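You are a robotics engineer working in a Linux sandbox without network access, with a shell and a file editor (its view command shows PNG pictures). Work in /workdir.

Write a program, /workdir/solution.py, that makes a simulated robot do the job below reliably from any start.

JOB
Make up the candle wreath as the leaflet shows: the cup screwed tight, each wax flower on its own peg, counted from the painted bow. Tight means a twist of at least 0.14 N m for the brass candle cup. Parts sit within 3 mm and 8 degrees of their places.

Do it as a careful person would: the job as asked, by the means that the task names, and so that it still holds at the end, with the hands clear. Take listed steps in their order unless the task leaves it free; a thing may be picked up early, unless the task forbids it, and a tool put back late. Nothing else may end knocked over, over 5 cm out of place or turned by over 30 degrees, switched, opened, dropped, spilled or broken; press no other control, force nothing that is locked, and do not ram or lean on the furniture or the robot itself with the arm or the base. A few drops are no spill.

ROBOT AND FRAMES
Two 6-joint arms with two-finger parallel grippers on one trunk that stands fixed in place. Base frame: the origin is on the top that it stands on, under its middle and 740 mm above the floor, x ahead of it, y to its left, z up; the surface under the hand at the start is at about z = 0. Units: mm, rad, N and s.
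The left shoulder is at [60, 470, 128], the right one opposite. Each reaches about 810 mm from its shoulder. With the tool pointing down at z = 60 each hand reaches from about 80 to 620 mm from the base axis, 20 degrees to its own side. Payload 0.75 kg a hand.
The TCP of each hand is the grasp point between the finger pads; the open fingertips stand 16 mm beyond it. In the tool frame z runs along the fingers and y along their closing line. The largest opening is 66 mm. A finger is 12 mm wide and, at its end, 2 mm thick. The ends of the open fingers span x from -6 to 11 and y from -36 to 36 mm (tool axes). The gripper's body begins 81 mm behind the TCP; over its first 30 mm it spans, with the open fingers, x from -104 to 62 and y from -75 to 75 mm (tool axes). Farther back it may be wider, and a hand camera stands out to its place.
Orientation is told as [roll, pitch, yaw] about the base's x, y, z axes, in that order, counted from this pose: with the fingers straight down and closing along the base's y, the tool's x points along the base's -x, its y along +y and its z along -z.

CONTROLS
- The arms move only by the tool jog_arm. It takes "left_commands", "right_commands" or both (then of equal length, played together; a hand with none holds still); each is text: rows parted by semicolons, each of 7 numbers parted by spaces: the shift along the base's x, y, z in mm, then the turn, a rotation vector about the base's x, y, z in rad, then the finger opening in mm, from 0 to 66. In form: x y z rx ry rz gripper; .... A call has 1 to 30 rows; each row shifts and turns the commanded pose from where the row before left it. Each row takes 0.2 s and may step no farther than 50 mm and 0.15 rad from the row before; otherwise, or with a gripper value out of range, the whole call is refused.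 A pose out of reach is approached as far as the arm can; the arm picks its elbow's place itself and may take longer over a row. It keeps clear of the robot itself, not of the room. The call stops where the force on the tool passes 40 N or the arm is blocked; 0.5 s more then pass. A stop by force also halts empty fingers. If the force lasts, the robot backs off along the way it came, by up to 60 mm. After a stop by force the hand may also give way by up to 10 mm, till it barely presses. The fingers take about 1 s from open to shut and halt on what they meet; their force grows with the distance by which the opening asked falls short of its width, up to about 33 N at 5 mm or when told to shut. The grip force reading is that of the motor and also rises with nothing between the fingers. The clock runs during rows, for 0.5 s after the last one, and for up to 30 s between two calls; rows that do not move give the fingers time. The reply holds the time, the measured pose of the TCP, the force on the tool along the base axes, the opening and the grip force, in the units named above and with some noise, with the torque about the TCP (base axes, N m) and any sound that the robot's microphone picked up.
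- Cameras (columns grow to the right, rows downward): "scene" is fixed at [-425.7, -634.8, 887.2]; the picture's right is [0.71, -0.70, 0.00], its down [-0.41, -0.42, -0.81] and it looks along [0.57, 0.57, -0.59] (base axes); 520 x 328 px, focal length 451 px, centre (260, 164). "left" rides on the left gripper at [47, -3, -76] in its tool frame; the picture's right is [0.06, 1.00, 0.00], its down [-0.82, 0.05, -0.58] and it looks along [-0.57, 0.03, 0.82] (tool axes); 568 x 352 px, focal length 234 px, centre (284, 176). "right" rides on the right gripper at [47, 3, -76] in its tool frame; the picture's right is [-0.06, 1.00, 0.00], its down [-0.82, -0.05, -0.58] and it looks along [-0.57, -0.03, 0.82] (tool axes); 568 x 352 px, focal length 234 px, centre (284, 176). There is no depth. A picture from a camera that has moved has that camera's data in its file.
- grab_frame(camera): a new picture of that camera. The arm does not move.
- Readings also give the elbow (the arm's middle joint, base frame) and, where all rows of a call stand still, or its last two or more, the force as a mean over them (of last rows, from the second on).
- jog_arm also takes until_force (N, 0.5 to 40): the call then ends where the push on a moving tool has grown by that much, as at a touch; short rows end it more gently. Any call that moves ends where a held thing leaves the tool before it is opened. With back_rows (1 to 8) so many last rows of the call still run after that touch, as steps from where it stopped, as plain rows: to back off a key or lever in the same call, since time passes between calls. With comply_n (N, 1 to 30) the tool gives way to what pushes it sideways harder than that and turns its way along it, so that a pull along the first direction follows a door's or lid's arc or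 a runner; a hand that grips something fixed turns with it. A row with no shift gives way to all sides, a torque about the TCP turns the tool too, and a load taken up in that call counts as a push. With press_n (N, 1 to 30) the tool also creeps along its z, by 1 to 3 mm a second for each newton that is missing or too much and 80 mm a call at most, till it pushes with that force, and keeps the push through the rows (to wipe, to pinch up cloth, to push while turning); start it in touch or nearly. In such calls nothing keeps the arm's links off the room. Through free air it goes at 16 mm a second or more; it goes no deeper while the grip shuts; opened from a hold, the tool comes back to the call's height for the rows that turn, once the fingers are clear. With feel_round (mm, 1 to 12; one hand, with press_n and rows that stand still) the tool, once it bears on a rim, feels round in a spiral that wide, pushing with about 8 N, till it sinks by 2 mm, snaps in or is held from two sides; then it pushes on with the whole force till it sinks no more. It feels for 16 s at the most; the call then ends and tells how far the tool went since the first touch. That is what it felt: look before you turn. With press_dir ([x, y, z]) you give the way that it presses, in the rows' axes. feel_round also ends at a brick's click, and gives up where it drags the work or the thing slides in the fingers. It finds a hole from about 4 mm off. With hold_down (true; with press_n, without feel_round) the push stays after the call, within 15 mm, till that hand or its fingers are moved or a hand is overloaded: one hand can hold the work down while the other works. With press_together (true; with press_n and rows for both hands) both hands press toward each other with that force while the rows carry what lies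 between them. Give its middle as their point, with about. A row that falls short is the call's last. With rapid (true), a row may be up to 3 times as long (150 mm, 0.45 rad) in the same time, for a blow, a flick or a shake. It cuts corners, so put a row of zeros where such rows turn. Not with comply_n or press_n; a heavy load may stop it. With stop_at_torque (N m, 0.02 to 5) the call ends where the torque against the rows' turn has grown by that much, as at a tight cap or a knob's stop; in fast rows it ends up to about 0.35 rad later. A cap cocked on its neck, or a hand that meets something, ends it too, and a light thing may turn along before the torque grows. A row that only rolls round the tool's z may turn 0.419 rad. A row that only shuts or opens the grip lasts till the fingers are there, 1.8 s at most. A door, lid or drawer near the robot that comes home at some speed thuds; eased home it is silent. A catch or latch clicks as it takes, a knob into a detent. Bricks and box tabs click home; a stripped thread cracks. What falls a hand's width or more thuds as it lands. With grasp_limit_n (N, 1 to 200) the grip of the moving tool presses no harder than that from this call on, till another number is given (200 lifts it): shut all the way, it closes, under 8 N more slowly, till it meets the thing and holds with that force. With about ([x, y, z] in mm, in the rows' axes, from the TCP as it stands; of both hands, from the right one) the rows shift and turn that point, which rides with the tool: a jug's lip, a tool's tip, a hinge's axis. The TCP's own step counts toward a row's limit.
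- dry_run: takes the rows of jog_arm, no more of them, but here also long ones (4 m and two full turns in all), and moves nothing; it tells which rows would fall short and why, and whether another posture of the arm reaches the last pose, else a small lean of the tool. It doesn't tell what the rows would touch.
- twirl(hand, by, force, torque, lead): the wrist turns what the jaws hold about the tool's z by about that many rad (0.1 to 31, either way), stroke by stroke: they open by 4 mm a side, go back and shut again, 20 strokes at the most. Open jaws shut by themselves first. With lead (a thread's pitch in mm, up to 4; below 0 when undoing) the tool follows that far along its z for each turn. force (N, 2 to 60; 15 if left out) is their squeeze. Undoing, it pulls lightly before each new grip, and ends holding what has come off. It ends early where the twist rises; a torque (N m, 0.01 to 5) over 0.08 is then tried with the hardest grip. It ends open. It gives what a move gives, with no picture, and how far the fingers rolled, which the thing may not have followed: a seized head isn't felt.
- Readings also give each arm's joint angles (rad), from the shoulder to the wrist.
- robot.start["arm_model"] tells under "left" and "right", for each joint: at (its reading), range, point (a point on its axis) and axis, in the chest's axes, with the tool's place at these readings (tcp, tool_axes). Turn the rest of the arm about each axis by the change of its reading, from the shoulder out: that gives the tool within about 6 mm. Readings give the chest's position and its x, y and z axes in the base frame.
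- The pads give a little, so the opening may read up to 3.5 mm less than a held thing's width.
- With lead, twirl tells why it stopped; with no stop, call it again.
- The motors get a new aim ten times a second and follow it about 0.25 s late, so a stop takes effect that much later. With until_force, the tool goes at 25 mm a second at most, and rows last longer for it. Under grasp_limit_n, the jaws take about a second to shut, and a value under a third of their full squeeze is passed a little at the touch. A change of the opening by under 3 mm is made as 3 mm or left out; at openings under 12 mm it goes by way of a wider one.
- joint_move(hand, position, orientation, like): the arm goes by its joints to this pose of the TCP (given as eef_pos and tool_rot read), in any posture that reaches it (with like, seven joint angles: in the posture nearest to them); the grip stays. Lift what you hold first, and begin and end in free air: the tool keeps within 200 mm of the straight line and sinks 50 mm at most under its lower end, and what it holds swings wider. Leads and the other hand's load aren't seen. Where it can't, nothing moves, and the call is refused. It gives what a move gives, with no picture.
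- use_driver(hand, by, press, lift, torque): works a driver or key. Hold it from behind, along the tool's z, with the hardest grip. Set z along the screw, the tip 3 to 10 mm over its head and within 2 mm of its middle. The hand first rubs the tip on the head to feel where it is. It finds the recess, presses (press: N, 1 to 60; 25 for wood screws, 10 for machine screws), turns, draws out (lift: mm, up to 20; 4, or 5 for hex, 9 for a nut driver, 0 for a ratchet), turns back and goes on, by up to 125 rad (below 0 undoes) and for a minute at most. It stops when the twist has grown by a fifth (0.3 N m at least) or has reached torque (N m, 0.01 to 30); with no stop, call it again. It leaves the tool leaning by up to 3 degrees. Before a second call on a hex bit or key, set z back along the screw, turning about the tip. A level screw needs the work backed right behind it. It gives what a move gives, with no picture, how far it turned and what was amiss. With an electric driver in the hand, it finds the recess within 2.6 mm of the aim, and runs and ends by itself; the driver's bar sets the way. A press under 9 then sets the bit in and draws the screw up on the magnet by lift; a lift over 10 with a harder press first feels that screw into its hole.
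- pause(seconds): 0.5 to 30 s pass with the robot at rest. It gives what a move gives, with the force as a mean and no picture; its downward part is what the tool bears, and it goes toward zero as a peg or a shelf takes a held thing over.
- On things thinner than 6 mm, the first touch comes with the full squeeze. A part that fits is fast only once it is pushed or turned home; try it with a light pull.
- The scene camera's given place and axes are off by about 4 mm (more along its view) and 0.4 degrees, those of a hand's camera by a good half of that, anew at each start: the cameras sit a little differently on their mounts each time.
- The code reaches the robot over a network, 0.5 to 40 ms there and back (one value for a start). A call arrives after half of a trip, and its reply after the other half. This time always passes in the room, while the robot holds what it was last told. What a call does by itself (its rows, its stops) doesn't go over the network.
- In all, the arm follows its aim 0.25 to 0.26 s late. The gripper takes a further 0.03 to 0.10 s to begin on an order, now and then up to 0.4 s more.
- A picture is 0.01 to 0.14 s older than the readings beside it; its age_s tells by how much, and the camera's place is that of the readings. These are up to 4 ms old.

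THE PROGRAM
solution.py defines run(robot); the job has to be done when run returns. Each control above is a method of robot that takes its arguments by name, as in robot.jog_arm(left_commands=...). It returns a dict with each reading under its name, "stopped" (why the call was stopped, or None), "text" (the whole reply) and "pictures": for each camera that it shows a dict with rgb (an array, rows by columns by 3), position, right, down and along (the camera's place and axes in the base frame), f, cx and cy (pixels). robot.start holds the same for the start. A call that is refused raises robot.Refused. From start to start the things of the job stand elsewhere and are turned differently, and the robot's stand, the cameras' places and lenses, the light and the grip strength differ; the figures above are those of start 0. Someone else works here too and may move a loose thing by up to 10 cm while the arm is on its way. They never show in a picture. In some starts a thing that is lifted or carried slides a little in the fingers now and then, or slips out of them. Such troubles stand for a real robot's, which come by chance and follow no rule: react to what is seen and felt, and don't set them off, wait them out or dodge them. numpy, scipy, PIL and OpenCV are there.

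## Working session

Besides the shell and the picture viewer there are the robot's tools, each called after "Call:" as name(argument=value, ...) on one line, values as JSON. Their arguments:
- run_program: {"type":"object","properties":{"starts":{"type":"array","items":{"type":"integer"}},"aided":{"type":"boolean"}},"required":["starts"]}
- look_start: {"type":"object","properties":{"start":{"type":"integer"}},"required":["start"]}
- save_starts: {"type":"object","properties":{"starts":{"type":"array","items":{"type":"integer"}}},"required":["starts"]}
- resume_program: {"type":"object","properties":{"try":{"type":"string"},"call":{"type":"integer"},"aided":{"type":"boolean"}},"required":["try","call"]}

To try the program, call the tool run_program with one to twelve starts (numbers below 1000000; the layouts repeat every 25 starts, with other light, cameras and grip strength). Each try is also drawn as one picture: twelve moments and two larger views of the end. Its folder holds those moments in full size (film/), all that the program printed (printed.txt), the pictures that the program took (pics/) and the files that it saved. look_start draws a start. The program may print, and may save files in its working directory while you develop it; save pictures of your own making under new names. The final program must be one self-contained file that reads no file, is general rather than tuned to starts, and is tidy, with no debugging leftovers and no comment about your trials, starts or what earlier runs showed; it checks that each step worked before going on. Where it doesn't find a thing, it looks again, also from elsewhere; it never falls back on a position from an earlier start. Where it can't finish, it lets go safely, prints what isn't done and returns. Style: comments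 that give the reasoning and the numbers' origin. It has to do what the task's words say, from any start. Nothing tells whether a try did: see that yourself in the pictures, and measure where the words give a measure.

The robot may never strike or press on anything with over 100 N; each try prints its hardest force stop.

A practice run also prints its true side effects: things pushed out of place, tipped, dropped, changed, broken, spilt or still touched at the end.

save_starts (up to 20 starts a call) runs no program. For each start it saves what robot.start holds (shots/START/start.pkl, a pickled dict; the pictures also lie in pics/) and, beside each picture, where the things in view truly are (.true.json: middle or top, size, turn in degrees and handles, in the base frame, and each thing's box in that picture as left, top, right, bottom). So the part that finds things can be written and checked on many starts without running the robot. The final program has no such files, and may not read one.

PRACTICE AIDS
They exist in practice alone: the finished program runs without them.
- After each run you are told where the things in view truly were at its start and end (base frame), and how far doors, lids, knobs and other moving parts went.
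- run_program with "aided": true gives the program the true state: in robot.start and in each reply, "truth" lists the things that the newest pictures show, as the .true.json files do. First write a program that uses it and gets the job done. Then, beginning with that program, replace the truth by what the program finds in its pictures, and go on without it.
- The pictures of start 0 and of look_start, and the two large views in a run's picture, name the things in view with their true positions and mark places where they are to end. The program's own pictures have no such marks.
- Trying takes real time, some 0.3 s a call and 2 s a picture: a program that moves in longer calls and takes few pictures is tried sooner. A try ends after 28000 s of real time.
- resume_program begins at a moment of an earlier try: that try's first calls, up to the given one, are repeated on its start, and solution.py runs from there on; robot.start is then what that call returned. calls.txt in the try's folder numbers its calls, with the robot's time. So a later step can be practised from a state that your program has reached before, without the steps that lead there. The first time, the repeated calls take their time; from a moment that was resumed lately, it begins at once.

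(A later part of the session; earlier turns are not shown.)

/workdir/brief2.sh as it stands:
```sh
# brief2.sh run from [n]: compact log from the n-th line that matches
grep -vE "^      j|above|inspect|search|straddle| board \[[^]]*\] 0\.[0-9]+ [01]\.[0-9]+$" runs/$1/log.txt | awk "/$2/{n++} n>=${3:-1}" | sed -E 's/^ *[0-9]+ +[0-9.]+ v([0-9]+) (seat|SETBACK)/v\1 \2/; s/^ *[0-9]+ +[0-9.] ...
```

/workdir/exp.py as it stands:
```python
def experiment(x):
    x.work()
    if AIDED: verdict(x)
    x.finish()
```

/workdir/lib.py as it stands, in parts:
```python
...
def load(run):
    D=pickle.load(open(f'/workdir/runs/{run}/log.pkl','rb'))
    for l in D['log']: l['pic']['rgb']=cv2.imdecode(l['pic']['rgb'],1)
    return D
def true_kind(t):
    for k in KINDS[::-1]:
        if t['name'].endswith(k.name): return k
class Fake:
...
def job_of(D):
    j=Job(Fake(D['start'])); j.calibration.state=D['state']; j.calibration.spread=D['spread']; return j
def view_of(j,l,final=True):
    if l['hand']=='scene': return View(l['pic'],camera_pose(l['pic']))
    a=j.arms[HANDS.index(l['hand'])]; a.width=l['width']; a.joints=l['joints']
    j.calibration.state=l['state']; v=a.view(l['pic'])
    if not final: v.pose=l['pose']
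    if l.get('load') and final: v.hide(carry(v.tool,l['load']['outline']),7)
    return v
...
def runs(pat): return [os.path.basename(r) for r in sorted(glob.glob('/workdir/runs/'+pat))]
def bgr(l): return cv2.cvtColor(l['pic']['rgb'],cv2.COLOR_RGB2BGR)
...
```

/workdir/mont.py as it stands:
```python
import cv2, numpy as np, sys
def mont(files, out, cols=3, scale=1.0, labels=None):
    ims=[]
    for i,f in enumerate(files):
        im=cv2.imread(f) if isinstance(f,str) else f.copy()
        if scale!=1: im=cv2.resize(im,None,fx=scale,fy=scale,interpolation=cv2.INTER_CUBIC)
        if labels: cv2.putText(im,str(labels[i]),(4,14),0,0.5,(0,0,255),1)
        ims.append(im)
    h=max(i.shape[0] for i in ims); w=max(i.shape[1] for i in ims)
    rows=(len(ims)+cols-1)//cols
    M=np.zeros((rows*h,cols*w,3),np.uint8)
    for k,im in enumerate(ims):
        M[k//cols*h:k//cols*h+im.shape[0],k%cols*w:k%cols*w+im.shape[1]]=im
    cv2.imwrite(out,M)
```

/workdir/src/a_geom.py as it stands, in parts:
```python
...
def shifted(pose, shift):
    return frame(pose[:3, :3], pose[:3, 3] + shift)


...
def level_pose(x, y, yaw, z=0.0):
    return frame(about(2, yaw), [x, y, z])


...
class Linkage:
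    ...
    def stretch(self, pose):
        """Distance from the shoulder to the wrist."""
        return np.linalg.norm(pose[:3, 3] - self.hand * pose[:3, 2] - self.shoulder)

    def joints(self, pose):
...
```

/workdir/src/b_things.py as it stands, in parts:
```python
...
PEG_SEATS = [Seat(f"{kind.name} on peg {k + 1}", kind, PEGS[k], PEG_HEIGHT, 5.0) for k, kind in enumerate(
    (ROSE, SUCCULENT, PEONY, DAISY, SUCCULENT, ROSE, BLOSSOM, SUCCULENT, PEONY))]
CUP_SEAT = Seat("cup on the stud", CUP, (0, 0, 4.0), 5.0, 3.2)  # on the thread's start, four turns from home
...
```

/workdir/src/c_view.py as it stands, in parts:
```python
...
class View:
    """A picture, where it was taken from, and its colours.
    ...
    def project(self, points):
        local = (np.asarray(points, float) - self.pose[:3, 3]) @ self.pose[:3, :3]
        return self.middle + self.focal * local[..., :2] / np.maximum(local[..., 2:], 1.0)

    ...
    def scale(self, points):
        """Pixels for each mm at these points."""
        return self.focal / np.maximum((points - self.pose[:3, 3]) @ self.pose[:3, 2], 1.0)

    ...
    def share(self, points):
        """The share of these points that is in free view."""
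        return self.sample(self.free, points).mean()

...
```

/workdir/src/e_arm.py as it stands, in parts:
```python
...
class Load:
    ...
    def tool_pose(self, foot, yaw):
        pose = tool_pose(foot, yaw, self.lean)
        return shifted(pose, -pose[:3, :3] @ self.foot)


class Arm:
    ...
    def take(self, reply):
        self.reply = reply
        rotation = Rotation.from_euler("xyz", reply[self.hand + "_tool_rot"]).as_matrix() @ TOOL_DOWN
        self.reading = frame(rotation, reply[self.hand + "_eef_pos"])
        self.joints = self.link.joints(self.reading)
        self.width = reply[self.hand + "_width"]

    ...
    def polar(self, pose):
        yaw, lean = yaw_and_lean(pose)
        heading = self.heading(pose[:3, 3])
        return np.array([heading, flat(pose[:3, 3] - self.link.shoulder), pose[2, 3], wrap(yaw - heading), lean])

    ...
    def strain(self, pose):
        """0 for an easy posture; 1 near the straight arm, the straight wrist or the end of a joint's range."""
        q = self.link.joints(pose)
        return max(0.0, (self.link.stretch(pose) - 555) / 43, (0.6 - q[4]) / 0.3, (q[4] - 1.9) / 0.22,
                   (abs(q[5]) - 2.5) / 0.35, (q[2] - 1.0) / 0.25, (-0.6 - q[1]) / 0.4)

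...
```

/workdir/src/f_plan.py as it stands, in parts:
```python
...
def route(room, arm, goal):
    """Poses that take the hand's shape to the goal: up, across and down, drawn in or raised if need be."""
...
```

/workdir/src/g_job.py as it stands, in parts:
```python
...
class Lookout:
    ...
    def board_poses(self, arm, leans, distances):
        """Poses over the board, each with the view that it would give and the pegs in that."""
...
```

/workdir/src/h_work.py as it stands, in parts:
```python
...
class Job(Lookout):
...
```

View /workdir/v/a.png

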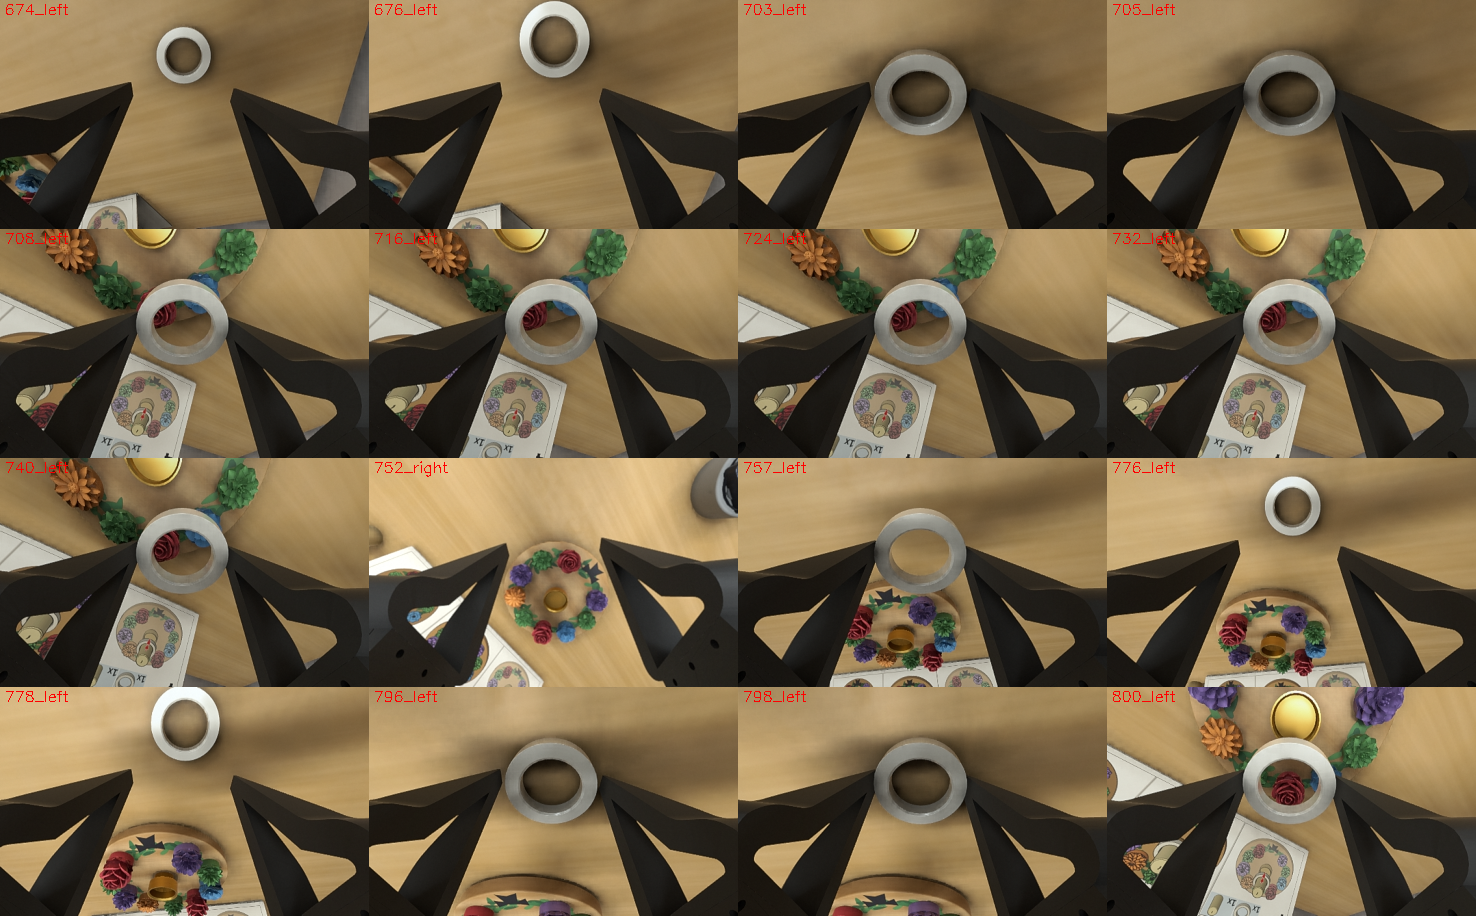

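```bash
cd /workdir; python3 - <<'E'
rows=[l.split() for l in open('runs/040_start417/calls.txt')]
t=0;out=[]
for r in rows:
    if not r[0].isdigit(): continue
    k=int(r[0]);tt=float(r[1])
    if 570<=k<=702: out.append(f"{k}:{r[3][:2]}{tt-t:.1f}")
    t=tt
print(' '.join(out))
E
cat runs/040_start417/pics/708_left.json; echo; python3 - <<'E'
import json
for n in '622_right 635_right 637_right 639_right 641_right 643_right 645_right 648_right 650_right 660_right 670_right 674_left 705_left 708_left 716_left 724_left 732_left 740_left 752_right 800_left'.split():
    j=json.load(open(f'/workdir/runs/040_start417/pics/{n}.json'))
    print(n,[round(v,1) for v in j['position']],[round(v,2) for v in j['along']],[round(v,2) for v in j['right']])
E
```

```text
570:jo0.7 571:gr0.0 572:jo1.6 573:jo1.3 574:jo1.3 575:jo1.3 576:jo1.3 577:jo0.7 578:jo0.7 579:jo2.0 580:jo1.7 581:jo0.9 582:jo4.9 583:jo0.8 584:gr0.0 585:jo1.4 586:gr0.0 587:jo1.4 588:gr0.0 589:jo1.4 590:gr0.0 591:jo1.4 592:gr0.0 593:jo1.3 594:gr0.0 595:jo1.3 596:gr0.0 597:jo1.4 598:gr0.0 599:jo1.4 600:gr0.0 601:jo1.4 602:gr0.0 603:jo1.4 604:gr0.0 605:jo1.3 606:gr0.0 607:jo1.4 608:gr0.0 609:jo1.4 610:gr0.0 611:jo1.3 612:gr0.0 613:jo1.3 614:gr0.0 615:jo1.3 616:gr0.0 617:jo1.6 618:gr0.0 619:jo1.9 620:jo0.7 621:jo1.7 622:gr0.0 623:jo1.4 624:gr0.0 625:jo1.2 626:jo1.3 627:jo1.3 628:jo1.4 629:jo1.3 630:jo1.3 631:jo1.3 632:jo1.3 633:jo1.3 634:jo1.3 635:jo1.3 636:jo1.3 637:jo1.3 638:jo1.5 639:jo1.3 640:jo1.3 641:jo1.1 642:jo1.1 643:jo0.9 644:jo0.7 645:jo0.8 646:jo0.7 647:jo0.7 648:jo0.7 649:jo0.7 650:gr0.0 651:jo1.6 652:gr0.0 653:jo6.6 654:jo2.1 655:gr0.0 656:jo0.8 657:jo0.7 658:jo0.7 659:jo0.8 660:jo0.7 661:jo0.7 662:jo0.7 663:gr0.0 664:jo0.8 665:jo0.7 666:jo0.7 667:jo0.7 668:jo0.7 669:jo0.7 670:jo0.8 671:gr0.0 672:jo0.7 673:jo0.7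 674:jo0.8 675:jo0.7 676:jo0.7 677:jo0.7 678:jo0.7 679:gr0.0 680:jo0.8 681:jo0.7 682:jo0.8 683:jo0.7 684:jo0.7 685:jo0.7 686:jo0.7 687:gr0.0 688:jo0.8 689:jo0.7 690:jo0.7 691:jo0.7 692:jo0.7 693:jo0.7 694:jo6.6 695:jo2.1 696:jo0.8 697:jo1.7 698:gr0.0 699:jo4.1 700:jo0.7 701:jo6.5 702:jo2.7
{"position": [339.4, 46.4, 195.3], "right": [-0.6109, 0.7898, 0.0557], "down": [0.6735, 0.4814, 0.5609], "along": [0.4162, 0.3802, -0.826], "f": 233.9, "cx": 284.0, "cy": 176.0, "age_s": 0.03}
622_right [407.6, -19.9, 185.4] [-0.02, -0.32, -0.95] [0.99, -0.11, 0.01]
635_right [325.5, -66.8, 250.1] [0.25, 0.18, -0.95] [-0.61, 0.79, -0.01]
637_right [326.2, -71.3, 247.7] [0.23, 0.17, -0.96] [-0.66, 0.75, -0.02]
639_right [325.8, -74.3, 248.8] [0.21, 0.17, -0.96] [-0.67, 0.74, -0.02]
641_right [325.0, -74.4, 248.6] [0.21, 0.16, -0.96] [-0.68, 0.73, -0.02]
643_right [323.8, -74.5, 248.5] [0.21, 0.16, -0.96] [-0.7, 0.71, -0.03]
645_right [322.4, -77.2, 248.6] [0.2, 0.15, -0.97] [-0.74, 0.67, -0.05]
648_right [321.9, -79.8, 250.0] [0.19, 0.15, -0.97] [-0.76, 0.65, -0.05]
650_right [322.0, -81.4, 249.1] [0.19, 0.15, -0.97] [-0.77, 0.64, -0.05]
660_right [308.8, -85.9, 259.1] [0.15, 0.13, -0.98] [-0.84, 0.54, -0.06]
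670_right [325.8, -104.6, 259.1] [-0.01, 0.18, -0.98] [-0.92, 0.38, 0.08]
674_left [217.6, 405.3, 184.0] [0.49, -0.19, -0.85] [0.32, 0.95, -0.03]
705_left [209.9, 407.5, 97.4] [0.52, -0.18, -0.83] [0.31, 0.95, -0.02]
708_left [339.4, 46.4, 195.3] [0.42, 0.38, -0.83] [-0.61, 0.79, 0.06]
716_left [338.3, 43.8, 195.7] [0.42, 0.38, -0.83] [-0.61, 0.79, 0.05]
724_left [337.0, 42.5, 195.9] [0.42, 0.37, -0.83] [-0.6, 0.8, 0.05]
732_left [336.5, 42.0, 196.1] [0.42, 0.37, -0.83] [-0.6, 0.8, 0.05]
740_left [336.4, 41.6, 196.1] [0.42, 0.37, -0.83] [-0.6, 0.8, 0.05]
752_right [263.1, -91.3, 285.2] [0.19, 0.25, -0.95] [-0.85, 0.52, -0.03]
800_left [332.6, 2.0, 202.0] [0.4, 0.41, -0.82] [-0.66, 0.75, 0.05]
```

```bash
cd /workdir; cat > solution.py <<'E'
def run(robot):
    print(robot.start.get("text"))
    for k in ("left_eef_pos","right_eef_pos","right_joint angles","right_tool_rot","left_joint angles"): print(k, robot.start.get(k))
    r = robot.jog_arm(right_commands=";".join(["-5 -10 0 0 0 -0.05 66"]*6))
    print(r["stopped"], r["text"])
    r = robot.jog_arm(right_commands=";".join(["0 0 10 0 0 0 66"]*6))
    print(r["stopped"], r["text"])
E
cat exp_base.py | head -60; cat mk.sh
```

```text
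import pickle, traceback, sys
np.set_printoptions(precision=2,suppress=True,linewidth=190,threshold=100000)
class Spy:
    def __init__(s,robot): s.r=robot; s.start=robot.start; s.Refused=robot.Refused; s.truth=robot.start.get('truth'); s.n=0; s.t=0; s.known={}; s.pic=None
    def __getattr__(s,name):
        def call(**kw):
            r=getattr(s.r,name)(**kw); s.n+=1; s.t=r.get('t',s.t)
            if name=='grab_frame': s.truth=r.get('truth'); s.pic=r['pictures'][kw['camera']]
            else:
                odd=[l for l in r['text'].split('\n') if not l.startswith(('t:','left_','right_','chest','left joints','right joints','every row'))]
                if odd or r['stopped']: LOG.write(f"   # {s.n} {name} {r.get('t')} {r['stopped']} {odd}\n")
            return r
        return call
def true_leaflet(T):
    t=[t for t in T if 'leaflet' in t['name']]
    if not t: return None
    t=t[0]; P=level_pose(*t['centre'][:2],np.radians(t['yaw']+90)); return shifted(P,-96*P[:3,0])
def true_board(T):
    t=[t for t in T if 'board' in t['name']]
    return np.r_[t[0]['centre'][:2],np.radians(t[0]['yaw']-90)] if t else None
def true_kind(t):
    for k in KINDS[::-1]:
        if t['name'].endswith(k.name): return k
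def fmt(w):
    return f'{w:.2f}' if isinstance(w,(float,np.floating)) else str(w)
class Exp(Job):
    def __init__(s,robot):
        Job.__init__(s,Spy(robot)); s.log=[]; s.tag=''
    def note(s,*w):
        LOG.write(f'{s.robot.n:4d} {s.robot.t:6.1f} v{len(s.log)-1} '+' '.join(map(fmt,w))+'\n'); LOG.flush()
        if s.log: s.log[-1]['tag']+=' '+str(w[0])
        if w[0] in ('stroke','regrip','tighten') and AIDED:
            a=[a for a in s.arms if not a.parked][0]
            if w[0]!='regrip': s.robot.grab_frame(camera=a.hand)
            s.tell('cup','board')
        if w[0] in ('hover','slide','held','firm') and AIDED and any(a.load for a in s.arms):
            a=[a for a in s.arms if a.load][0]
            if w[0] in('hover','firm'): s.robot.grab_frame(camera=a.hand)
            s.judge(a)
    def judge(s,a):
        k=a.load.kind; p=carry(a.pose,a.load.foot); t=s.true(k.name,p); b=true_board(s.robot.truth)
        if t is None or b is None: return
        c=np.array(t['centre']); d=min([c-carry(level_pose(*b,20),q.place) for q in SEATS if q.kind is k],key=flat)
        LOG.write(f"          truth: off seat {d[:2]} foot z {t['foot_top_z'][0]} (est {p[2]:.1f}) tilt {t['tilt']} board {b*[1,1,57.3]} F {a.reply[a.hand+'_force']}\n")
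    def record(s,hand,**kw):
        p=dict(s.robot.pic); p['rgb']=cv2.imencode('.png',np.asarray(p['rgb']))[1]
        s.log.append(dict(tag=s.tag,hand=hand,pic=p,truth=s.robot.truth,state=s.calibration.state.copy(),t=s.robot.t,n=s.robot.n,board=s.room.board,leaflet=s.room.leaflet,
            fitted=[SEATS.index(q) for q in s.room.fitted],loose=[(q.kind.name,q.foot,q.credit) for q in s.room.loose],**kw))
    def look(s,arm):
        v=Job.look(s,arm); L=arm.load
        s.record(arm.hand,joints=arm.joints.copy(),width=arm.width,pose=v.pose.copy(),tool=arm.pose,reading=arm.reading.copy(),angles=arm.reply[arm.hand+'_joint angles'],load=L and dict(kind=L.kind.name,foot=L.foot,lean=L.lean,outline=L.outline)); return v
    def glance(s):
        try: return Job.glance(s)
        finally: s.record('scene')
    def true(s,n,near=None):
        T=[t for t in s.robot.truth or [] if t['name'].endswith(n)]
        if near is not None: T.sort(key=lambda t:flat(np.array(t['centre'][:2])-near[:2]))
        return T[0] if T else None
    def show(s,a,*msg):
cat src/*.py exp_base.py exp.py > solution.py
```

Call:
resume_program(try="040_start417", call=585)

```text
start 417: the program ran to its end; ended at 866 s after 2 calls; force stops 0; side effects: none; picture: runs/041_start417/film.png
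truly, at the start (base frame, mm): wreath board middle [335.0, 9.0, 15.0], turned -88.0 degrees; wreath rose middle [56.0, 93.0, 20.0], turned -170.0 degrees; wreath succulent middle [137.0, -36.0, 15.0], turned -154.0 degrees; wreath peony middle [134.0, -176.0, 16.0], turned 1.0 degrees; wreath daisy middle [323.0, 162.0, 10.0], turned -174.0 degrees; wreath succulent middle [499.0, 352.0, 15.0], turned -137.0 degrees; wreath rose middle [401.0, -355.0, 20.0], turned -152.0 degrees; wreath blossom middle [413.0, 220.0, 12.0], turned -153.0 degrees; wreath succulent middle [291.0, -286.0, 15.0], turned -174.0 degrees; wreath peony middle [199.0, 264.0, 16.0], turned 180.0 degrees; pillar candle middle [573.0, -276.0, 39.0], turned 46.0 degrees; brass candle cup middle [284.0, -146.0, 13.0], turned 166.0 degrees; candle wreath leaflet middle [603.0, -3.0, 133.0], turned -86.0 degrees; tall upright middle [415.0, -587.0, 107.0], turned -90.0 degrees; short upright middle [365.0, -587.0, 65.0], turned -90.0 degrees; header sign middle [240.0, -600.0, 31.0], turned -90.0 degrees
truly, at the end (base frame, mm): wreath board middle [337.0, 11.0, 15.0], turned -88.0 degrees; wreath rose middle [398.0, 58.0, 40.0], turned -55.0 degrees; wreath succulent middle [317.0, -63.0, 35.0], turned 111.0 degrees; wreath peony middle [365.0, -60.0, 36.0], turned -23.0 degrees; wreath daisy middle [401.0, -31.0, 30.0], turned -27.0 degrees; wreath succulent middle [312.0, 85.0, 35.0], turned -108.0 degrees; wreath rose middle [278.0, -38.0, 40.0], turned -108.0 degrees; wreath blossom middle [359.0, 85.0, 32.0], turned -171.0 degrees; wreath succulent middle [414.0, 15.0, 35.0], turned 52.0 degrees; wreath peony middle [275.0, 56.0, 36.0], turned 172.0 degrees; pillar candle middle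 [573.0, -276.0, 39.0], turned 46.0 degrees; china drip ring middle [252.0, 389.0, 6.0], turned 177.0 degrees; brass candle cup middle [337.0, 11.0, 33.0], turned -89.0 degrees; candle wreath leaflet middle [603.0, -3.0, 133.0], turned -86.0 degrees
-0.02, 0.01, 0.01]
left_width: 66.0
left_grasp_force: 0.1
left_joint angles: [0.112, -0.389, 0.0, 1.845, 0.028, 1.726, 0.11]
left_elbow: [2.1, 476.9, 428.1]
right_eef_pos: [342.0, -58.5, 161.2]
right_tool_rot: [0.0, 0.323, 0.777]
right_force: [8.6, 10.5, -1.1]
right_wrist_torque: [0.57, -0.32, -0.06]
right_width: 65.8
right_grasp_force: 0.0
right_joint angles: [0.948, 0.915, 0.0, 0.365, 0.066, 2.182, 0.201]
right_elbow: [220.1, -246.9, 263.9]
right hand out of reach, approached as far as the arm can: row 1 (row 1: joint 5 at its end (1 is at the shoulder); short by 3.0 mm and 0.07 rad)
right joints allow a turn about the tool's z of: [2.793, -3.142]
chest position: [-0.1, 0.0, 128.0]
chest axes: [[1.0, 0.0, 0.0], [0.0, 1.0, 0.0], [0.0, 0.0, 1.0]]
left_eef_pos [289.5, 438.6, 263.4]
right_eef_pos [342.0, -58.5, 161.2]
right_joint angles [0.948, 0.915, 0.0, 0.365, 0.066, 2.182, 0.201]
right_tool_rot [0.0, 0.323, 0.777]
left_joint angles [0.112, -0.389, 0.0, 1.845, 0.028, 1.726, 0.11]
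None t: 864.2
left_eef_pos: [289.5, 438.6, 263.4]
left_tool_rot: [-0.023, 0.042, -0.005]
left_force: [0.8, -1.2, -0.1]
left_wrist_torque: [-0.01, 0.01, 0.04]
left_width: 66.0
left_grasp_force: 0.1
left_joint angles: [0.112, -0.389, 0.0, 1.845, 0.028, 1.726, 0.11]
left_elbow: [2.1, 476.9, 428.1]
right_eef_pos: [309.3, -120.9, 167.0]
right_tool_rot: [-0.014, 0.326, 0.487]
right_force: [7.5, 8.4, 2.3]
right_wrist_torque: [-0.18, 0.03, 0.04]
right_width: 65.8
right_grasp_force: 0.1
right_joint angles: [0.897, 0.468, 0.0, 1.145, 0.12, 1.834, 0.421]
right_elbow: [177.9, -323.1, 369.0]
right joints allow a turn about the tool's z of: [2.618, -3.491]
chest position: [-0.1, 0.0, 128.0]
chest axes: [[1.0, 0.0, 0.0], [0.0, 1.0, 0.0], [0.0, 0.0, 1.0]]
None t: 865.9
left_eef_pos: [289.5, 438.6, 263.5]
left_tool_rot: [-0.023, 0.04, -0.006]
left_force: [0.4, 0.9, -0.6]
left_wrist_torque: [-0.02, -0.02, -0.01]
left_width: 66.0
left_grasp_force: 0.1
left_joint angles: [0.112, -0.389, 0.0, 1.845, 0.028, 1.726, 0.11]
left_elbow: [2.1, 476.9, 428.1]
right_eef_pos: [308.8, -122.3, 234.9]
right_tool_rot: [-0.003, 0.307, 0.491]
right_force: [-6.1, -8.1, -5.1]
right_wrist_torque: [0.07, -0.18, -0.02]
right_width: 65.8
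right_grasp_force: 0.1
right_joint angles: [0.895, 0.466, 0.0, 0.918, 0.131, 2.04, 0.447]
right_elbow: [177.9, -323.1, 369.0]
right joints allow a turn about the tool's z of: [2.618, -3.491]
chest position: [-0.1, 0.0, 128.0]
chest axes: [[1.0, 0.0, 0.0], [0.0, 1.0, 0.0], [0.0, 0.0, 1.0]]
```

```bash
cd /workdir; cat src/*.py > solution.py; ls runs/035_start*/ | head -12; grep -l "out of reach" runs/03[3-8]_start*/log.txt 2>/dev/null | wc -l; ls runs/03[3-8]_start*/log.txt | wc -l; grep -h "out of reach" runs/03[3-8]_start*/log.txt | sed 's/.*out of reach, approached as far as the arm can//' | cut -c1-150 | sed 's/[0-9.]\+ mm/X mm/; s/[0-9.]\+ rad/X rad/; s/row [0-9]\+/row N/g' | sort | uniq -c | sort -rn | head; grep -h "out of reach" runs/0[23]*_start*/log.txt | cut -c1-220 | tail -12; ls shots | head -30 | tr '\n' ' '; cat lib.py
```

```text
runs/035_start200/:
calls.txt
film
film.png
log.pkl
log.txt
pics
printed.txt
solution.py

runs/035_start204/:
calls.txt
0
34
   # 844 jog_arm 1114.8 None ["right hand out of reach, approached as far as the arm can: row 21 (row 21: the arm would meet the robot's body; short by 5.0 mm and 0.035 rad)"]
   # 68 jog_arm 138.9 None ["left hand out of reach, approached as far as the arm can: row 3 (row 3: the arm would meet the robot's body; short by 0.0 mm and 0.0 rad)"]
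   # 70 jog_arm 140.4 None ["left hand out of reach, approached as far as the arm can: row 1 (row 1: the arm would meet the robot's body; short by 0.0 mm and 0.0 rad)"]
   # 72 jog_arm 141.9 None ["left hand out of reach, approached as far as the arm can: row 1 (row 1: the arm would meet the robot's body; short by 1.0 mm and 0.0 rad)"]
   # 73 jog_arm 142.6 None ["left hand out of reach, approached as far as the arm can: row 1 (row 1: the arm would meet the robot's body; short by 0.0 mm and 0.0 rad)"]
   # 74 jog_arm 143.3 None ["left hand out of reach, approached as far as the arm can: row 1 (row 1: the arm would meet the robot's body; short by 0.0 mm and 0.0 rad)"]
0 1 10 11 12 13 14 15 16 17 18 19 2 20 21 22 23 24 3 4 5 6 7 8 9 import glob,pickle,time,sys
exec(''.join(open(f).read() for f in sorted(glob.glob('/workdir/src/*.py'))))
from mont import mont
np.set_printoptions(precision=2,suppress=True,linewidth=190)
def true_leaflet(T):
    t=[t for t in T if 'leaflet' in t['name']]
    if not t: return None
    t=t[0]; P=level_pose(*t['centre'][:2],np.radians(t['yaw']+90)); return shifted(P,-96*P[:3,0])
def true_board(T):
    t=[t for t in T if 'board' in t['name']]
    return np.r_[t[0]['centre'][:2],np.radians(t[0]['yaw']-90)] if t else None
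def load(run):
    D=pickle.load(open(f'/workdir/runs/{run}/log.pkl','rb'))
    for l in D['log']: l['pic']['rgb']=cv2.imdecode(l['pic']['rgb'],1)
    return D
def true_kind(t):
    for k in KINDS[::-1]:
        if t['name'].endswith(k.name): return k
class Fake:
    def __init__(s,start): s.start=start
def job_of(D):
    j=Job(Fake(D['start'])); j.calibration.state=D['state']; j.calibration.spread=D['spread']; return j
def view_of(j,l,final=True):
    if l['hand']=='scene': return View(l['pic'],camera_pose(l['pic']))
    a=j.arms[HANDS.index(l['hand'])]; a.width=l['width']; a.joints=l['joints']
    j.calibration.state=l['state']; v=a.view(l['pic'])
    if not final: v.pose=l['pose']
    if l.get('load') and final: v.hide(carry(v.tool,l['load']['outline']),7)
    return v
import io,contextlib,os
def recal(D):
    """job with calibration against the true board"""
    j=job_of(D); old=D['state'].copy(); O=[]
    for l in D['log']:
        if l['tag'] in('calibrate','survey'):
            v=view_of(j,l); O.append((l,v,*find_pegs(v,level_pose(*old[24:],20),8)))
    c=j.calibration; c.__init__(); tb=true_board(D['log'][0]['truth']); c.state=old.copy(); c.state[24:]=tb; c.spread[24:,24:]=np.diag([.3,.3,.005])**2
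    with contextlib.redirect_stdout(io.StringIO()):
        for l,v,n,px in O: c.learn(j.arms[HANDS.index(l['hand'])],v,n,px)
    j.room.board=level_pose(*tb,20)
    for l in D['log']:
        if true_leaflet(l['truth']) is not None: j.room.leaflet=true_leaflet(l['truth'])
    return j
def runs(pat): return [os.path.basename(r) for r in sorted(glob.glob('/workdir/runs/'+pat))]
def bgr(l): return cv2.cvtColor(l['pic']['rgb'],cv2.COLOR_RGB2BGR)
def pics(run,idx,out='v/a.png',cols=3,crop=None,scale=1):
    D=load(run); L=D['log']
    I=[bgr(L[i]) if crop is None else bgr(L[i])[crop[0]:crop[1],crop[2]:crop[3]] for i in idx]
    mont(I,out,cols,scale,labels=[f"{i} {L[i]['tag']}" for i in idx])
```

```bash
cd /workdir; cat > t_stuck.py <<'E'
from lib import *
S=pickle.load(open('shots/17/start.pkl','rb'))
j=Job(Fake(S)); a=j.arms[1]
print('limits',a.link.limits, S['arm_model']['right']['range'])
r=dict(S); r['right_eef_pos']=[342.0,-58.5,161.2]; r['right_tool_rot']=[0,0.323,0.777]; a.take(r)
print('q',a.joints,'stretch',a.link.stretch(a.pose),'polar',a.polar(a.pose))
j.room.board=level_pose(337,11,np.radians(-178),20); P=level_pose(603,-3,np.radians(4)); j.room.leaflet=shifted(P,-96*P[:3,0])
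j.room.fitted=[CUP_SEAT]+PEG_SEATS
for pose,view,n in j.board_poses(a,(-0.45,-0.3,0),(290,)):
    print('option',a.polar(pose),'q',a.link.joints(pose),'strain %.2f'%a.strain(pose),len(n))
    path=route(j.room,a,pose)
    print('   q5',np.array([a.link.joints(p)[4] for p in path]))
path=route(j.room,a,tool_pose([300,-440,260],0)); print(np.array([a.link.joints(p)[4] for p in path]))
E
python3 t_stuck.py
```

```text
limits [3.05 1.42 1.34 3.05 2.2  3.05] [[-3.05433, 3.05433], [-1.81514, 1.22173], [0.0, 0.0], [0.03491, 3.10669], [-3.05433, 3.05433], [-1.8326, 2.19911], [-3.05433, 3.05433]]
q [ 0.95  1.11 -1.39  0.07  2.18  0.2 ] stretch 603.5153988247174 polar [  0.97 498.66 161.2   -0.19  -0.32]
option [  1.07 581.72 217.58  -2.62  -0.45] q [ 0.99  0.77 -0.93  0.25  1.36  2.53] strain 0.47 9
   q5 [2.13 2.13 2.12 2.11 2.09 2.07 2.04 2.01 1.98 1.94 1.9  1.86 1.8  1.73 1.65 1.58 1.52 1.46 1.41 1.36]
option [  1.1  557.68 209.52  -2.65  -0.3 ] q [ 1.04  0.76 -0.93  0.16  1.48  2.6 ] strain 0.47 7
   q5 [2.12 2.11 2.1  2.08 2.06 2.04 2.01 1.98 1.93 1.87 1.82 1.77 1.72 1.67 1.63 1.59 1.55 1.52 1.5  1.48]
option [  1.11 538.75 217.58  -2.01  -0.45] q [ 0.95  0.77 -0.93  0.43  1.6   1.9 ] strain 0.47 7
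   q5 [2.13 2.13 2.13 2.12 2.11 2.09 2.07 2.05 2.02 1.99 1.95 1.87 1.8  1.73 1.66 1.6 ]
option [  1.15 531.18 209.52  -2.05  -0.3 ] q [ 1.05  0.76 -0.93  0.28  1.62  1.98] strain 0.47 7
   q5 [2.12 2.12 2.1  2.09 2.07 2.05 2.03 1.98 1.93 1.89 1.84 1.79 1.75 1.7  1.66 1.62]
option [  1.23 516.59 180.91  -2.13   0.  ] q [ 1.23  0.8  -0.93  0.    1.7   2.13] strain 0.47 6
   q5 [2.11 2.06 2.01 1.96 1.91 1.86 1.82 1.78 1.74 1.71 1.69 1.67 1.66 1.65 1.66 1.66 1.68 1.7 ]
option [  1.27 516.58 180.91  -1.52   0.  ] q [ 1.27  0.8  -0.93  0.    1.7   1.52] strain 0.47 7
   q5 [2.1  2.04 1.99 1.93 1.88 1.84 1.8  1.76 1.74 1.71 1.7  1.7  1.7 ]
option [  1.14 461.41 209.52  -0.74  -0.3 ] q [ 1.06  0.76 -0.93  0.2   1.97  0.72] strain 0.47 7
   q5 [2.12 2.08 2.05 2.02 2.   1.97]
option [  1.22 469.11 180.91  -0.82   0.  ] q [ 1.22  0.59 -0.58  0.    1.56  0.82] strain 0.00 9
   q5 [2.04 1.94 1.86 1.78 1.72 1.66 1.61 1.56]
option [  1.06 447.47 209.52  -0.01  -0.3 ] q [ 1.06  0.76 -0.93  0.    2.04  0.01] strain 0.64 9
   q5 [2.09 2.06 2.04]
option [  1.06 433.78 180.91  -0.02   0.  ] q [ 1.06  0.46 -0.38  0.    1.5   0.02] strain 0.00 9
   q5 [1.92 1.76 1.62 1.5 ]
option [  0.98 460.7  209.52   0.72  -0.3 ] q [ 1.05  0.76 -0.93 -0.19  1.98 -0.7 ] strain 0.47 7
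   q5 [2.14 2.14 2.12 2.1  2.07 2.04 2.01 1.98]
option [  0.9  459.45 180.91   0.8    0.  ] q [ 0.9   0.55 -0.52  0.    1.54 -0.8 ] strain 0.00 9
   q5 [2.06 1.97 1.89 1.82 1.75 1.69 1.63 1.58 1.54]
option [  0.98 483.25 217.58   1.37  -0.45] q [ 1.15  0.77 -0.93 -0.44  1.88 -1.3 ] strain 0.47 6
   q5 [2.05 2.08 2.11 2.12 2.12 2.11 2.09 2.07 2.14 2.07 2.01 1.94 1.88]
option [  0.93 494.24 209.52   1.42  -0.3 ] q [ 1.04  0.76 -0.93 -0.3   1.81 -1.37] strain 0.47 6
   q5 [2.14 2.14 2.14 2.14 2.13 2.12 2.1  2.06 2.01 1.96 1.91 1.86 1.81]
option [  0.83 516.58 180.91   1.52   0.  ] q [ 0.83  0.8  -0.93  0.    1.7  -1.52] strain 0.47 8
   q5 [2.12 2.1  2.07 2.02 1.97 1.92 1.88 1.84 1.8  1.76 1.74 1.72 1.7  1.7  1.7 ]
option [  0.98 539.59 217.58   2.02  -0.45] q [ 1.13  0.77 -0.93 -0.43  1.59 -1.9 ] strain 0.47 8
   q5 [2.14 2.1  2.1  2.11 2.11 2.1  2.14 2.13 2.11 2.08 2.05 2.01 1.97 1.92 1.83 1.75 1.67 1.59]
option [  0.93 531.76 209.52   2.06  -0.3 ] q [ 1.04  0.76 -0.93 -0.28  1.62 -1.99] strain 0.47 7
   q5 [2.14 2.14 2.14 2.13 2.13 2.11 2.1  2.07 2.05 2.03 2.   1.94 1.88 1.82 1.77 1.71 1.67 1.62]
option [  0.86 516.59 180.91   2.14   0.  ] q [ 0.86  0.8  -0.93  0.    1.7  -2.14] strain 0.47 6
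   q5 [2.12 2.11 2.09 2.04 1.99 1.94 1.9  1.85 1.81 1.77 1.74 1.71 1.69 1.67 1.66 1.66 1.67 1.68 1.7 ]
option [  1.   582.68 217.58   2.64  -0.45] q [ 1.09  0.77 -0.93 -0.25  1.36 -2.56] strain 0.47 9
   q5 [2.14 2.09 2.1  2.1  2.09 2.14 2.13 2.11 2.09 2.06 2.03 1.99 1.95 1.91 1.86 1.82 1.75 1.67 1.59 1.52 1.46 1.4  1.36]
option [  0.98 558.26 209.52   2.67  -0.3 ] q [ 1.03  0.76 -0.93 -0.15  1.48 -2.62] strain 0.47 7
   q5 [2.14 2.14 2.14 2.13 2.12 2.11 2.09 2.07 2.05 2.02 1.99 1.96 1.92 1.86 1.8  1.74 1.69 1.64 1.6  1.56 1.52 1.5  1.48]
option [  0.94 516.59 180.91   2.7    0.  ] q [ 0.94  0.8  -0.93  0.    1.7  -2.7 ] strain 0.58 6
   q5 [2.12 2.11 2.1  2.05 2.01 1.96 1.91 1.86 1.82 1.78 1.74 1.7  1.67 1.65 1.63 1.62 1.61 1.61 1.62 1.63 1.65 1.67 1.7 ]
[2.05 2.   1.98 1.95 1.92 1.9  1.88 1.87 1.85 1.84 1.84 1.83 1.83 1.83 1.77 1.72 1.67]
```

```bash
cd /workdir; cat exp_drop.py; sed -n '60,200p' exp_base.py; grep -l -i "drop" runs/03[5-9]*/log.txt | tr '\n' ' '; echo; grep -h "left the tool\|slipped out" runs/*/printed.txt runs/*/log.txt 2>/dev/null | grep -v "#" | cut -c1-110 | sort | uniq | head -40; ls -d runs/0[23]* | wc -l
```

```text
def experiment(x):
    rng=np.random.default_rng(int(abs(x.robot.start['left_eef_pos'][0])*10))
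    x.prepare(); spy=x.robot; real=spy.r
    class Dropper:
        start=real.start; Refused=real.Refused; at=None
        def __getattr__(s,n):
            def call(**kw):
                if n=='jog_arm' and s.at is not None:
                    key=[k for k in kw if k.endswith('commands')][0]; rows=kw[key].split('; ')
                    up=[i for i,r in enumerate(rows) if abs(float(r.split()[2]))<4 and flat([float(v) for v in r.split()[:2]])>8]
                    if len(up)>4:
                        k=up[min(s.at,len(up)-4)]; rows=rows[:k]+[' '.join(r.split()[:6]+['60']) for r in rows[k:k+3]]; kw[key]='; '.join(rows); s.at=None
                return getattr(real,n)(**kw)
            return call
    d=spy.r=Dropper()
    for seat in [CANDLE_SEAT,RING_SEAT,CUP_SEAT]+PEG_SEATS+[CANDLE_SEAT]+PEG_SEATS[:7]+[CANDLE_SEAT]:
        try:
            if not any(p.kind is seat.kind for p in x.room.loose): continue
            x.placing_costs=lambda seat:({u:0 for u in x.users},3)
            x.fetch(seat); a=[a for a in x.arms if a.load][0]; d.at=int(rng.integers(1,5)); k=d.at
            spot=free_spot(x.room,seat.kind,[(a,a.load.planned)]) if flat(a.pose[:3,3]-x.room.board[:3,3])<260 else x.room.board[:3,3]
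            try: x.bring(a,spot,Part(seat.kind,spot),92)
            except Setback as e: pass
            a.load=None; a.opening=66; d.at=None; spy.pause(seconds=1); a.take(spy.pause(seconds=0.5)); a.anchor(); p=a.pose[:3,3]*[1,1,0]
            best=max(x.poses_over(a,p,(-.3,),(290,)),key=lambda q:-abs(wrap(a.polar(q)[3]-a.polar(a.pose)[3])),default=None)
            if best is not None: x.travel(a,best)
            x.tag='drop'; x.notice(x.look(a)); x.tag=''; t=x.true(seat.kind.name,p)
            print(seat.kind.name[:2],t and int(t['tilt']),t and int(flat(np.array(t['centre'])-p)),end=';')
        except Setback as e: print('x',end='; '); [setattr(a,'load',None) for a in x.arms]
    def show(s,a,*msg):
        s.note(*msg,'p',a.pose[:3,3],'q6',a.joints[5],'F',a.reply[a.hand+'_force'],'M',a.reply[a.hand+'_wrist_torque'],'w',a.width,a.reply[a.hand+'_grasp_force'])
    def tell(s,*names,near=None):
        T=[(n,s.true(n,near)) for n in names]
        LOG.write('          truth '+' '.join(f"{n} {t['centre']} yaw {t['yaw']} tilt {t['tilt']} z {t['foot_top_z'][0]}" for n,t in T if t)+'\n')
def run(robot):
    global LOG,AIDED
    LOG=open('log.txt','w'); AIDED='truth' in robot.start
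    x=Exp(robot)
    try: experiment(x)
    except Exception: traceback.print_exc(file=sys.stdout)
    LOG.close()
    pickle.dump(dict(start=robot.start,log=x.log,extra=getattr(x,'extra',None),state=x.calibration.state,spread=x.calibration.spread),open('log.pkl','wb'))
TRACE=False
_jog=Arm.jog
def traced(a,rows,**o):
    q0=a.joints.copy(); pt=a.load.foot if a.load else np.zeros(3); p0=carry(a.pose,pt)
    try: _jog(a,rows,**o)
    finally: LOG.write(f"      j{len(rows):2d} {o.get('press_n','-')} asked {np.round(np.sum(rows,0)[:3],1)} got {np.round(carry(a.pose,pt)-p0,1)} z {carry(a.pose,pt)[2]:.1f} dq {np.round((a.joints-q0)*1e3).astype(int)} F {np.round(a.reply[a.hand+'_force']).astype(int)} w {a.width}\n")
Arm.jog=traced
def verdict(x):
    a=x.looker(x.room.board[:3,3]); x.review(); T=x.robot.truth; b=true_board(T); out=[]
    for seat in SEATS:
        f=carry(level_pose(*b,20),seat.place); t=x.true(seat.kind.name,f)
        if t is None: out.append((99,99,99,seat.name)); continue
        z={CUP_SEAT:20,RING_SEAT:46,CANDLE_SEAT:34.5}.get(seat,20)
        out.append((flat(np.array(t['centre'])-f),abs(t['foot_top_z'][0]-z),t['tilt'],seat.name))
    m=np.max([o[:3] for o in out],0); s=f"VERDICT off {m[0]:.1f} z {m[1]:.1f} tilt {m[2]:.0f} "+str([o[3] for o in out if o[0]>2.5 or o[1]>1.5 or o[2]>4][:3])
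    print(s); LOG.write(s+'\n')

 402  566.3 v56 SETBACK stopped in row 6 (left hand): the held thing left the tool; the commanded pose is now 
 705  947.0 v98 SETBACK stopped in row 6 (left hand): the held thing left the tool; the commanded pose is now 
 738 1003.9 v99 SETBACK stopped in row 11 (right hand): the held thing left the tool; the commanded pose is no
 806 1024.6 v113 SETBACK stopped in row 5 (right hand): the held thing left the tool; the commanded pose is no
blossom on peg 7: stopped in row 6 (left hand): the held thing left the tool; the commanded pose is now the me
candle in the cup: stopped in row 11 (right hand): the held thing left the tool; the commanded pose is now the
candle in the cup: stopped in row 5 (right hand): the held thing left the tool; the commanded pose is now the 
candle in the cup: stopped in row 6 (left hand): the held thing left the tool; the commanded pose is now the m
cup on the stud: stopped in row 7 (right hand): the held thing left the tool; the commanded pose is now the me
daisy on peg 4: stopped in row 25 (left hand): the held thing left the tool; the commanded pose is now the mea
79
```

```bash
cd /workdir; grep -l "left the tool" runs/*/printed.txt runs/*/log.txt | tr '\n' ' '; echo; for f in $(grep -lE "^(ca|dr|cu|ro|su|pe|da|bl) [0-9N]" runs/*/printed.txt); do echo $f $(cat $f); done; for r in $(seq -w 20 40); do echo -n "0$r:$(ls -d runs/0${r}_* 2>/dev/null | wc -l) "; done
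```

```text
runs/024_start4/printed.txt runs/027_start12/printed.txt runs/034_start220/printed.txt runs/035_start210/printed.txt runs/040_start416/printed.txt runs/040_start424/printed.txt runs/024_start4/log.txt runs/027_start12/log.txt runs/034_start220/log.txt runs/035_start210/log.txt 
runs/038_start209/printed.txt ca 0 0;dr 0 183;x; ro 0 30;su 0 41;pe 0 5;da 0 53;su 0 2;ro 0 2;bl 0 36;su 0 1;pe 0 1;ca 0 1;ro 0 1;su 0 38;pe 0 1;da 0 30;su 0 1;ro 0 1;bl 0 4;ca 0 1;
runs/038_start210/printed.txt ca 0 3;dr 0 35;cu 0 3;ro 0 34;su 0 17;pe 0 36;da 0 41;su 0 2;ro 0 2;bl 0 61;su 0 1;pe 0 170;ca 0 4;ro 0 2;su 0 2;pe 0 49;da 0 38;su 0 2;ro 0 3;bl 0 47;ca 0 4;
runs/038_start214/printed.txt ca 0 0;dr 180 26;cu 0 0;ro 0 71;su 0 46;pe 0 126;da 0 199;su 0 0;ro 121 157;bl 0 74;su 0 0;pe 0 11;ca 0 1;ro 0 30;su 0 0;pe 0 95;su 0 0;ro 0 38;bl 0 34;ca 0 0;
020:1 021:1 022:1 023:4 024:4 025:1 026:6 027:5 028:6 029:4 030:3 031:3 032:4 033:3 034:10 035:12 036:2 037:4 038:3 039:2 040:12 
```

```bash
cd /workdir; for r in 024_start4 027_start12 034_start220 035_start210; do echo $r; cut -c1-90 runs/$r/printed.txt | tail -4; done; python3 - <<'E'
from lib import *
seen={}
for r in runs('03[678]*')+['024_start4','027_start12','034_start220']:
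    try: D=pickle.load(open(f'runs/{r}/log.pkl','rb'))
    except Exception as e: continue
    for i,l in enumerate(D['log']):
        for t in l['truth'] or []:
            k=true_kind(t)
            if k and t['tilt']>20 and t['foot_top_z'][0]<25: seen.setdefault((k.name,int(t['tilt']),t['centre'][2],tuple(t['foot_top_z'])),(r,i,t))
for k in sorted(seen): print(k,seen[k][:2])
print(seen[k][2])
E
```

```text
024_start4
peony on peg 3: the peony isn't where it was
candle in the cup: stopped in row 5 (right hand): the held thing left the tool; the comman
027_start12
blossom on peg 7: no blossom is in sight
blossom on peg 7: no blossom is in sight
VERDICT off 1.3 z 0.5 tilt 0 []
The wreath is made up.
034_start220
  File "solution.py", line 1634, in experiment
    if AIDED: verdict(x)
              ^^^^^^^
NameError: name 'verdict' is not defined
035_start210
candle in the cup: stopped in row 6 (left hand): the held thing left the tool; the command
VERDICT off 1.5 z 0.5 tilt 0 []
The wreath is made up.
('blossom', 180, 12.0, (0.0, 24.0)) ('037_start210', 76)
('candle', 90, 19.0, (-8.0, 45.0)) ('037_start204', 38)
('candle', 90, 19.0, (-8.0, 46.0)) ('037_start204', 80)
('candle', 90, 19.0, (-5.0, 43.0)) ('037_start209', 38)
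('candle', 90, 19.0, (-3.0, 41.0)) ('037_start209', 37)
('candle', 90, 19.0, (-1.0, 40.0)) ('037_start204', 32)
('drip ring', 22, 16.0, (-2.0, 35.0)) ('037_start209', 90)
('drip ring', 180, 6.0, (0.0, 12.0)) ('038_start214', 24)
('rose', 121, 19.0, (-13.0, 51.0)) ('038_start214', 64)
('rose', 121, 19.0, (-8.0, 46.0)) ('037_start209', 67)
('rose', 167, 22.0, (-3.0, 46.0)) ('037_start210', 70)
('rose', 180, 20.0, (0.0, 40.0)) ('037_start210', 71)
('succulent', 77, 18.0, (-8.0, 45.0)) ('037_start210', 82)
('succulent', 90, 18.0, (-5.0, 41.0)) ('037_start209', 60)
('succulent', 90, 18.0, (-5.0, 42.0)) ('037_start209', 61)
('succulent', 91, 18.0, (-5.0, 42.0)) ('037_start209', 62)
('succulent', 92, 18.0, (-5.0, 42.0)) ('037_start209', 64)
('succulent', 93, 18.0, (-5.0, 42.0)) ('037_start209', 69)
('succulent', 94, 18.0, (-6.0, 42.0)) ('037_start209', 70)
('succulent', 95, 18.0, (-6.0, 42.0)) ('037_start209', 73)
('succulent', 98, 17.0, (-10.0, 45.0)) ('037_start210', 81)
('succulent', 99, 18.0, (-10.0, 46.0)) ('037_start210', 65)
('succulent', 99, 18.0, (-9.0, 45.0)) ('037_start210', 64)
('succulent', 99, 18.0, (-8.0, 43.0)) ('037_start209', 74)
('succulent', 99, 18.0, (-7.0, 43.0)) ('037_start209', 76)
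('succulent', 132, 17.0, (-12.0, 46.0)) ('037_start214', 47)
('succulent', 132, 17.0, (-11.0, 46.0)) ('037_start214', 46)
('succulent', 180, 15.0, (0.0, 30.0)) ('037_start209', 78)
{'name': 'wreath succulent', 'centre': [323.0, 212.0, 15.0], 'size': [37.0, 36.0, 30.0], 'yaw': -154.0, 'tilt': 180, 'foot_top_z': [0.0, 30.0]}
```

```bash
cd /workdir; cat > t_tip.py <<'E'
from lib import *
best={}
for r in runs('03[78]*'):
    D=load(r); j=job_of(D)
    for i,l in enumerate(D['log']):
        if l['hand']=='scene': continue
        for t in l['truth'] or []:
            k=true_kind(t)
            if k and t['tilt']>20 and t['foot_top_z'][0]<5 and not l.get('load'):
                v=View(l['pic'],l['pose']); c=np.array(t['centre']); p=v.project(c); s=v.scale(c)
                if 40<p[0]<528 and 30<p[1]<320 and view_of(j,l,False).share(c[None])>0.9:
                    key=(k.name,int(round(t['tilt']/15)*15),r)
                    best.setdefault(key,[]).append((s,i,cv2.resize(cv2.getRectSubPix(bgr(l),(int(90*s),int(90*s)),tuple(map(float,p))),(150,150),interpolation=cv2.INTER_CUBIC)))
I=[];L=[]
for key in sorted(best):
    for s,i,im in sorted(best[key],key=lambda e:-e[0])[:2]: I.append(im); L.append(f'{key[0][:4]} {key[1]} {s:.1f}')
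mont(I,'v/a.png',9,1,labels=L)
E
python3 t_tip.py
```

```text
(no output)
```

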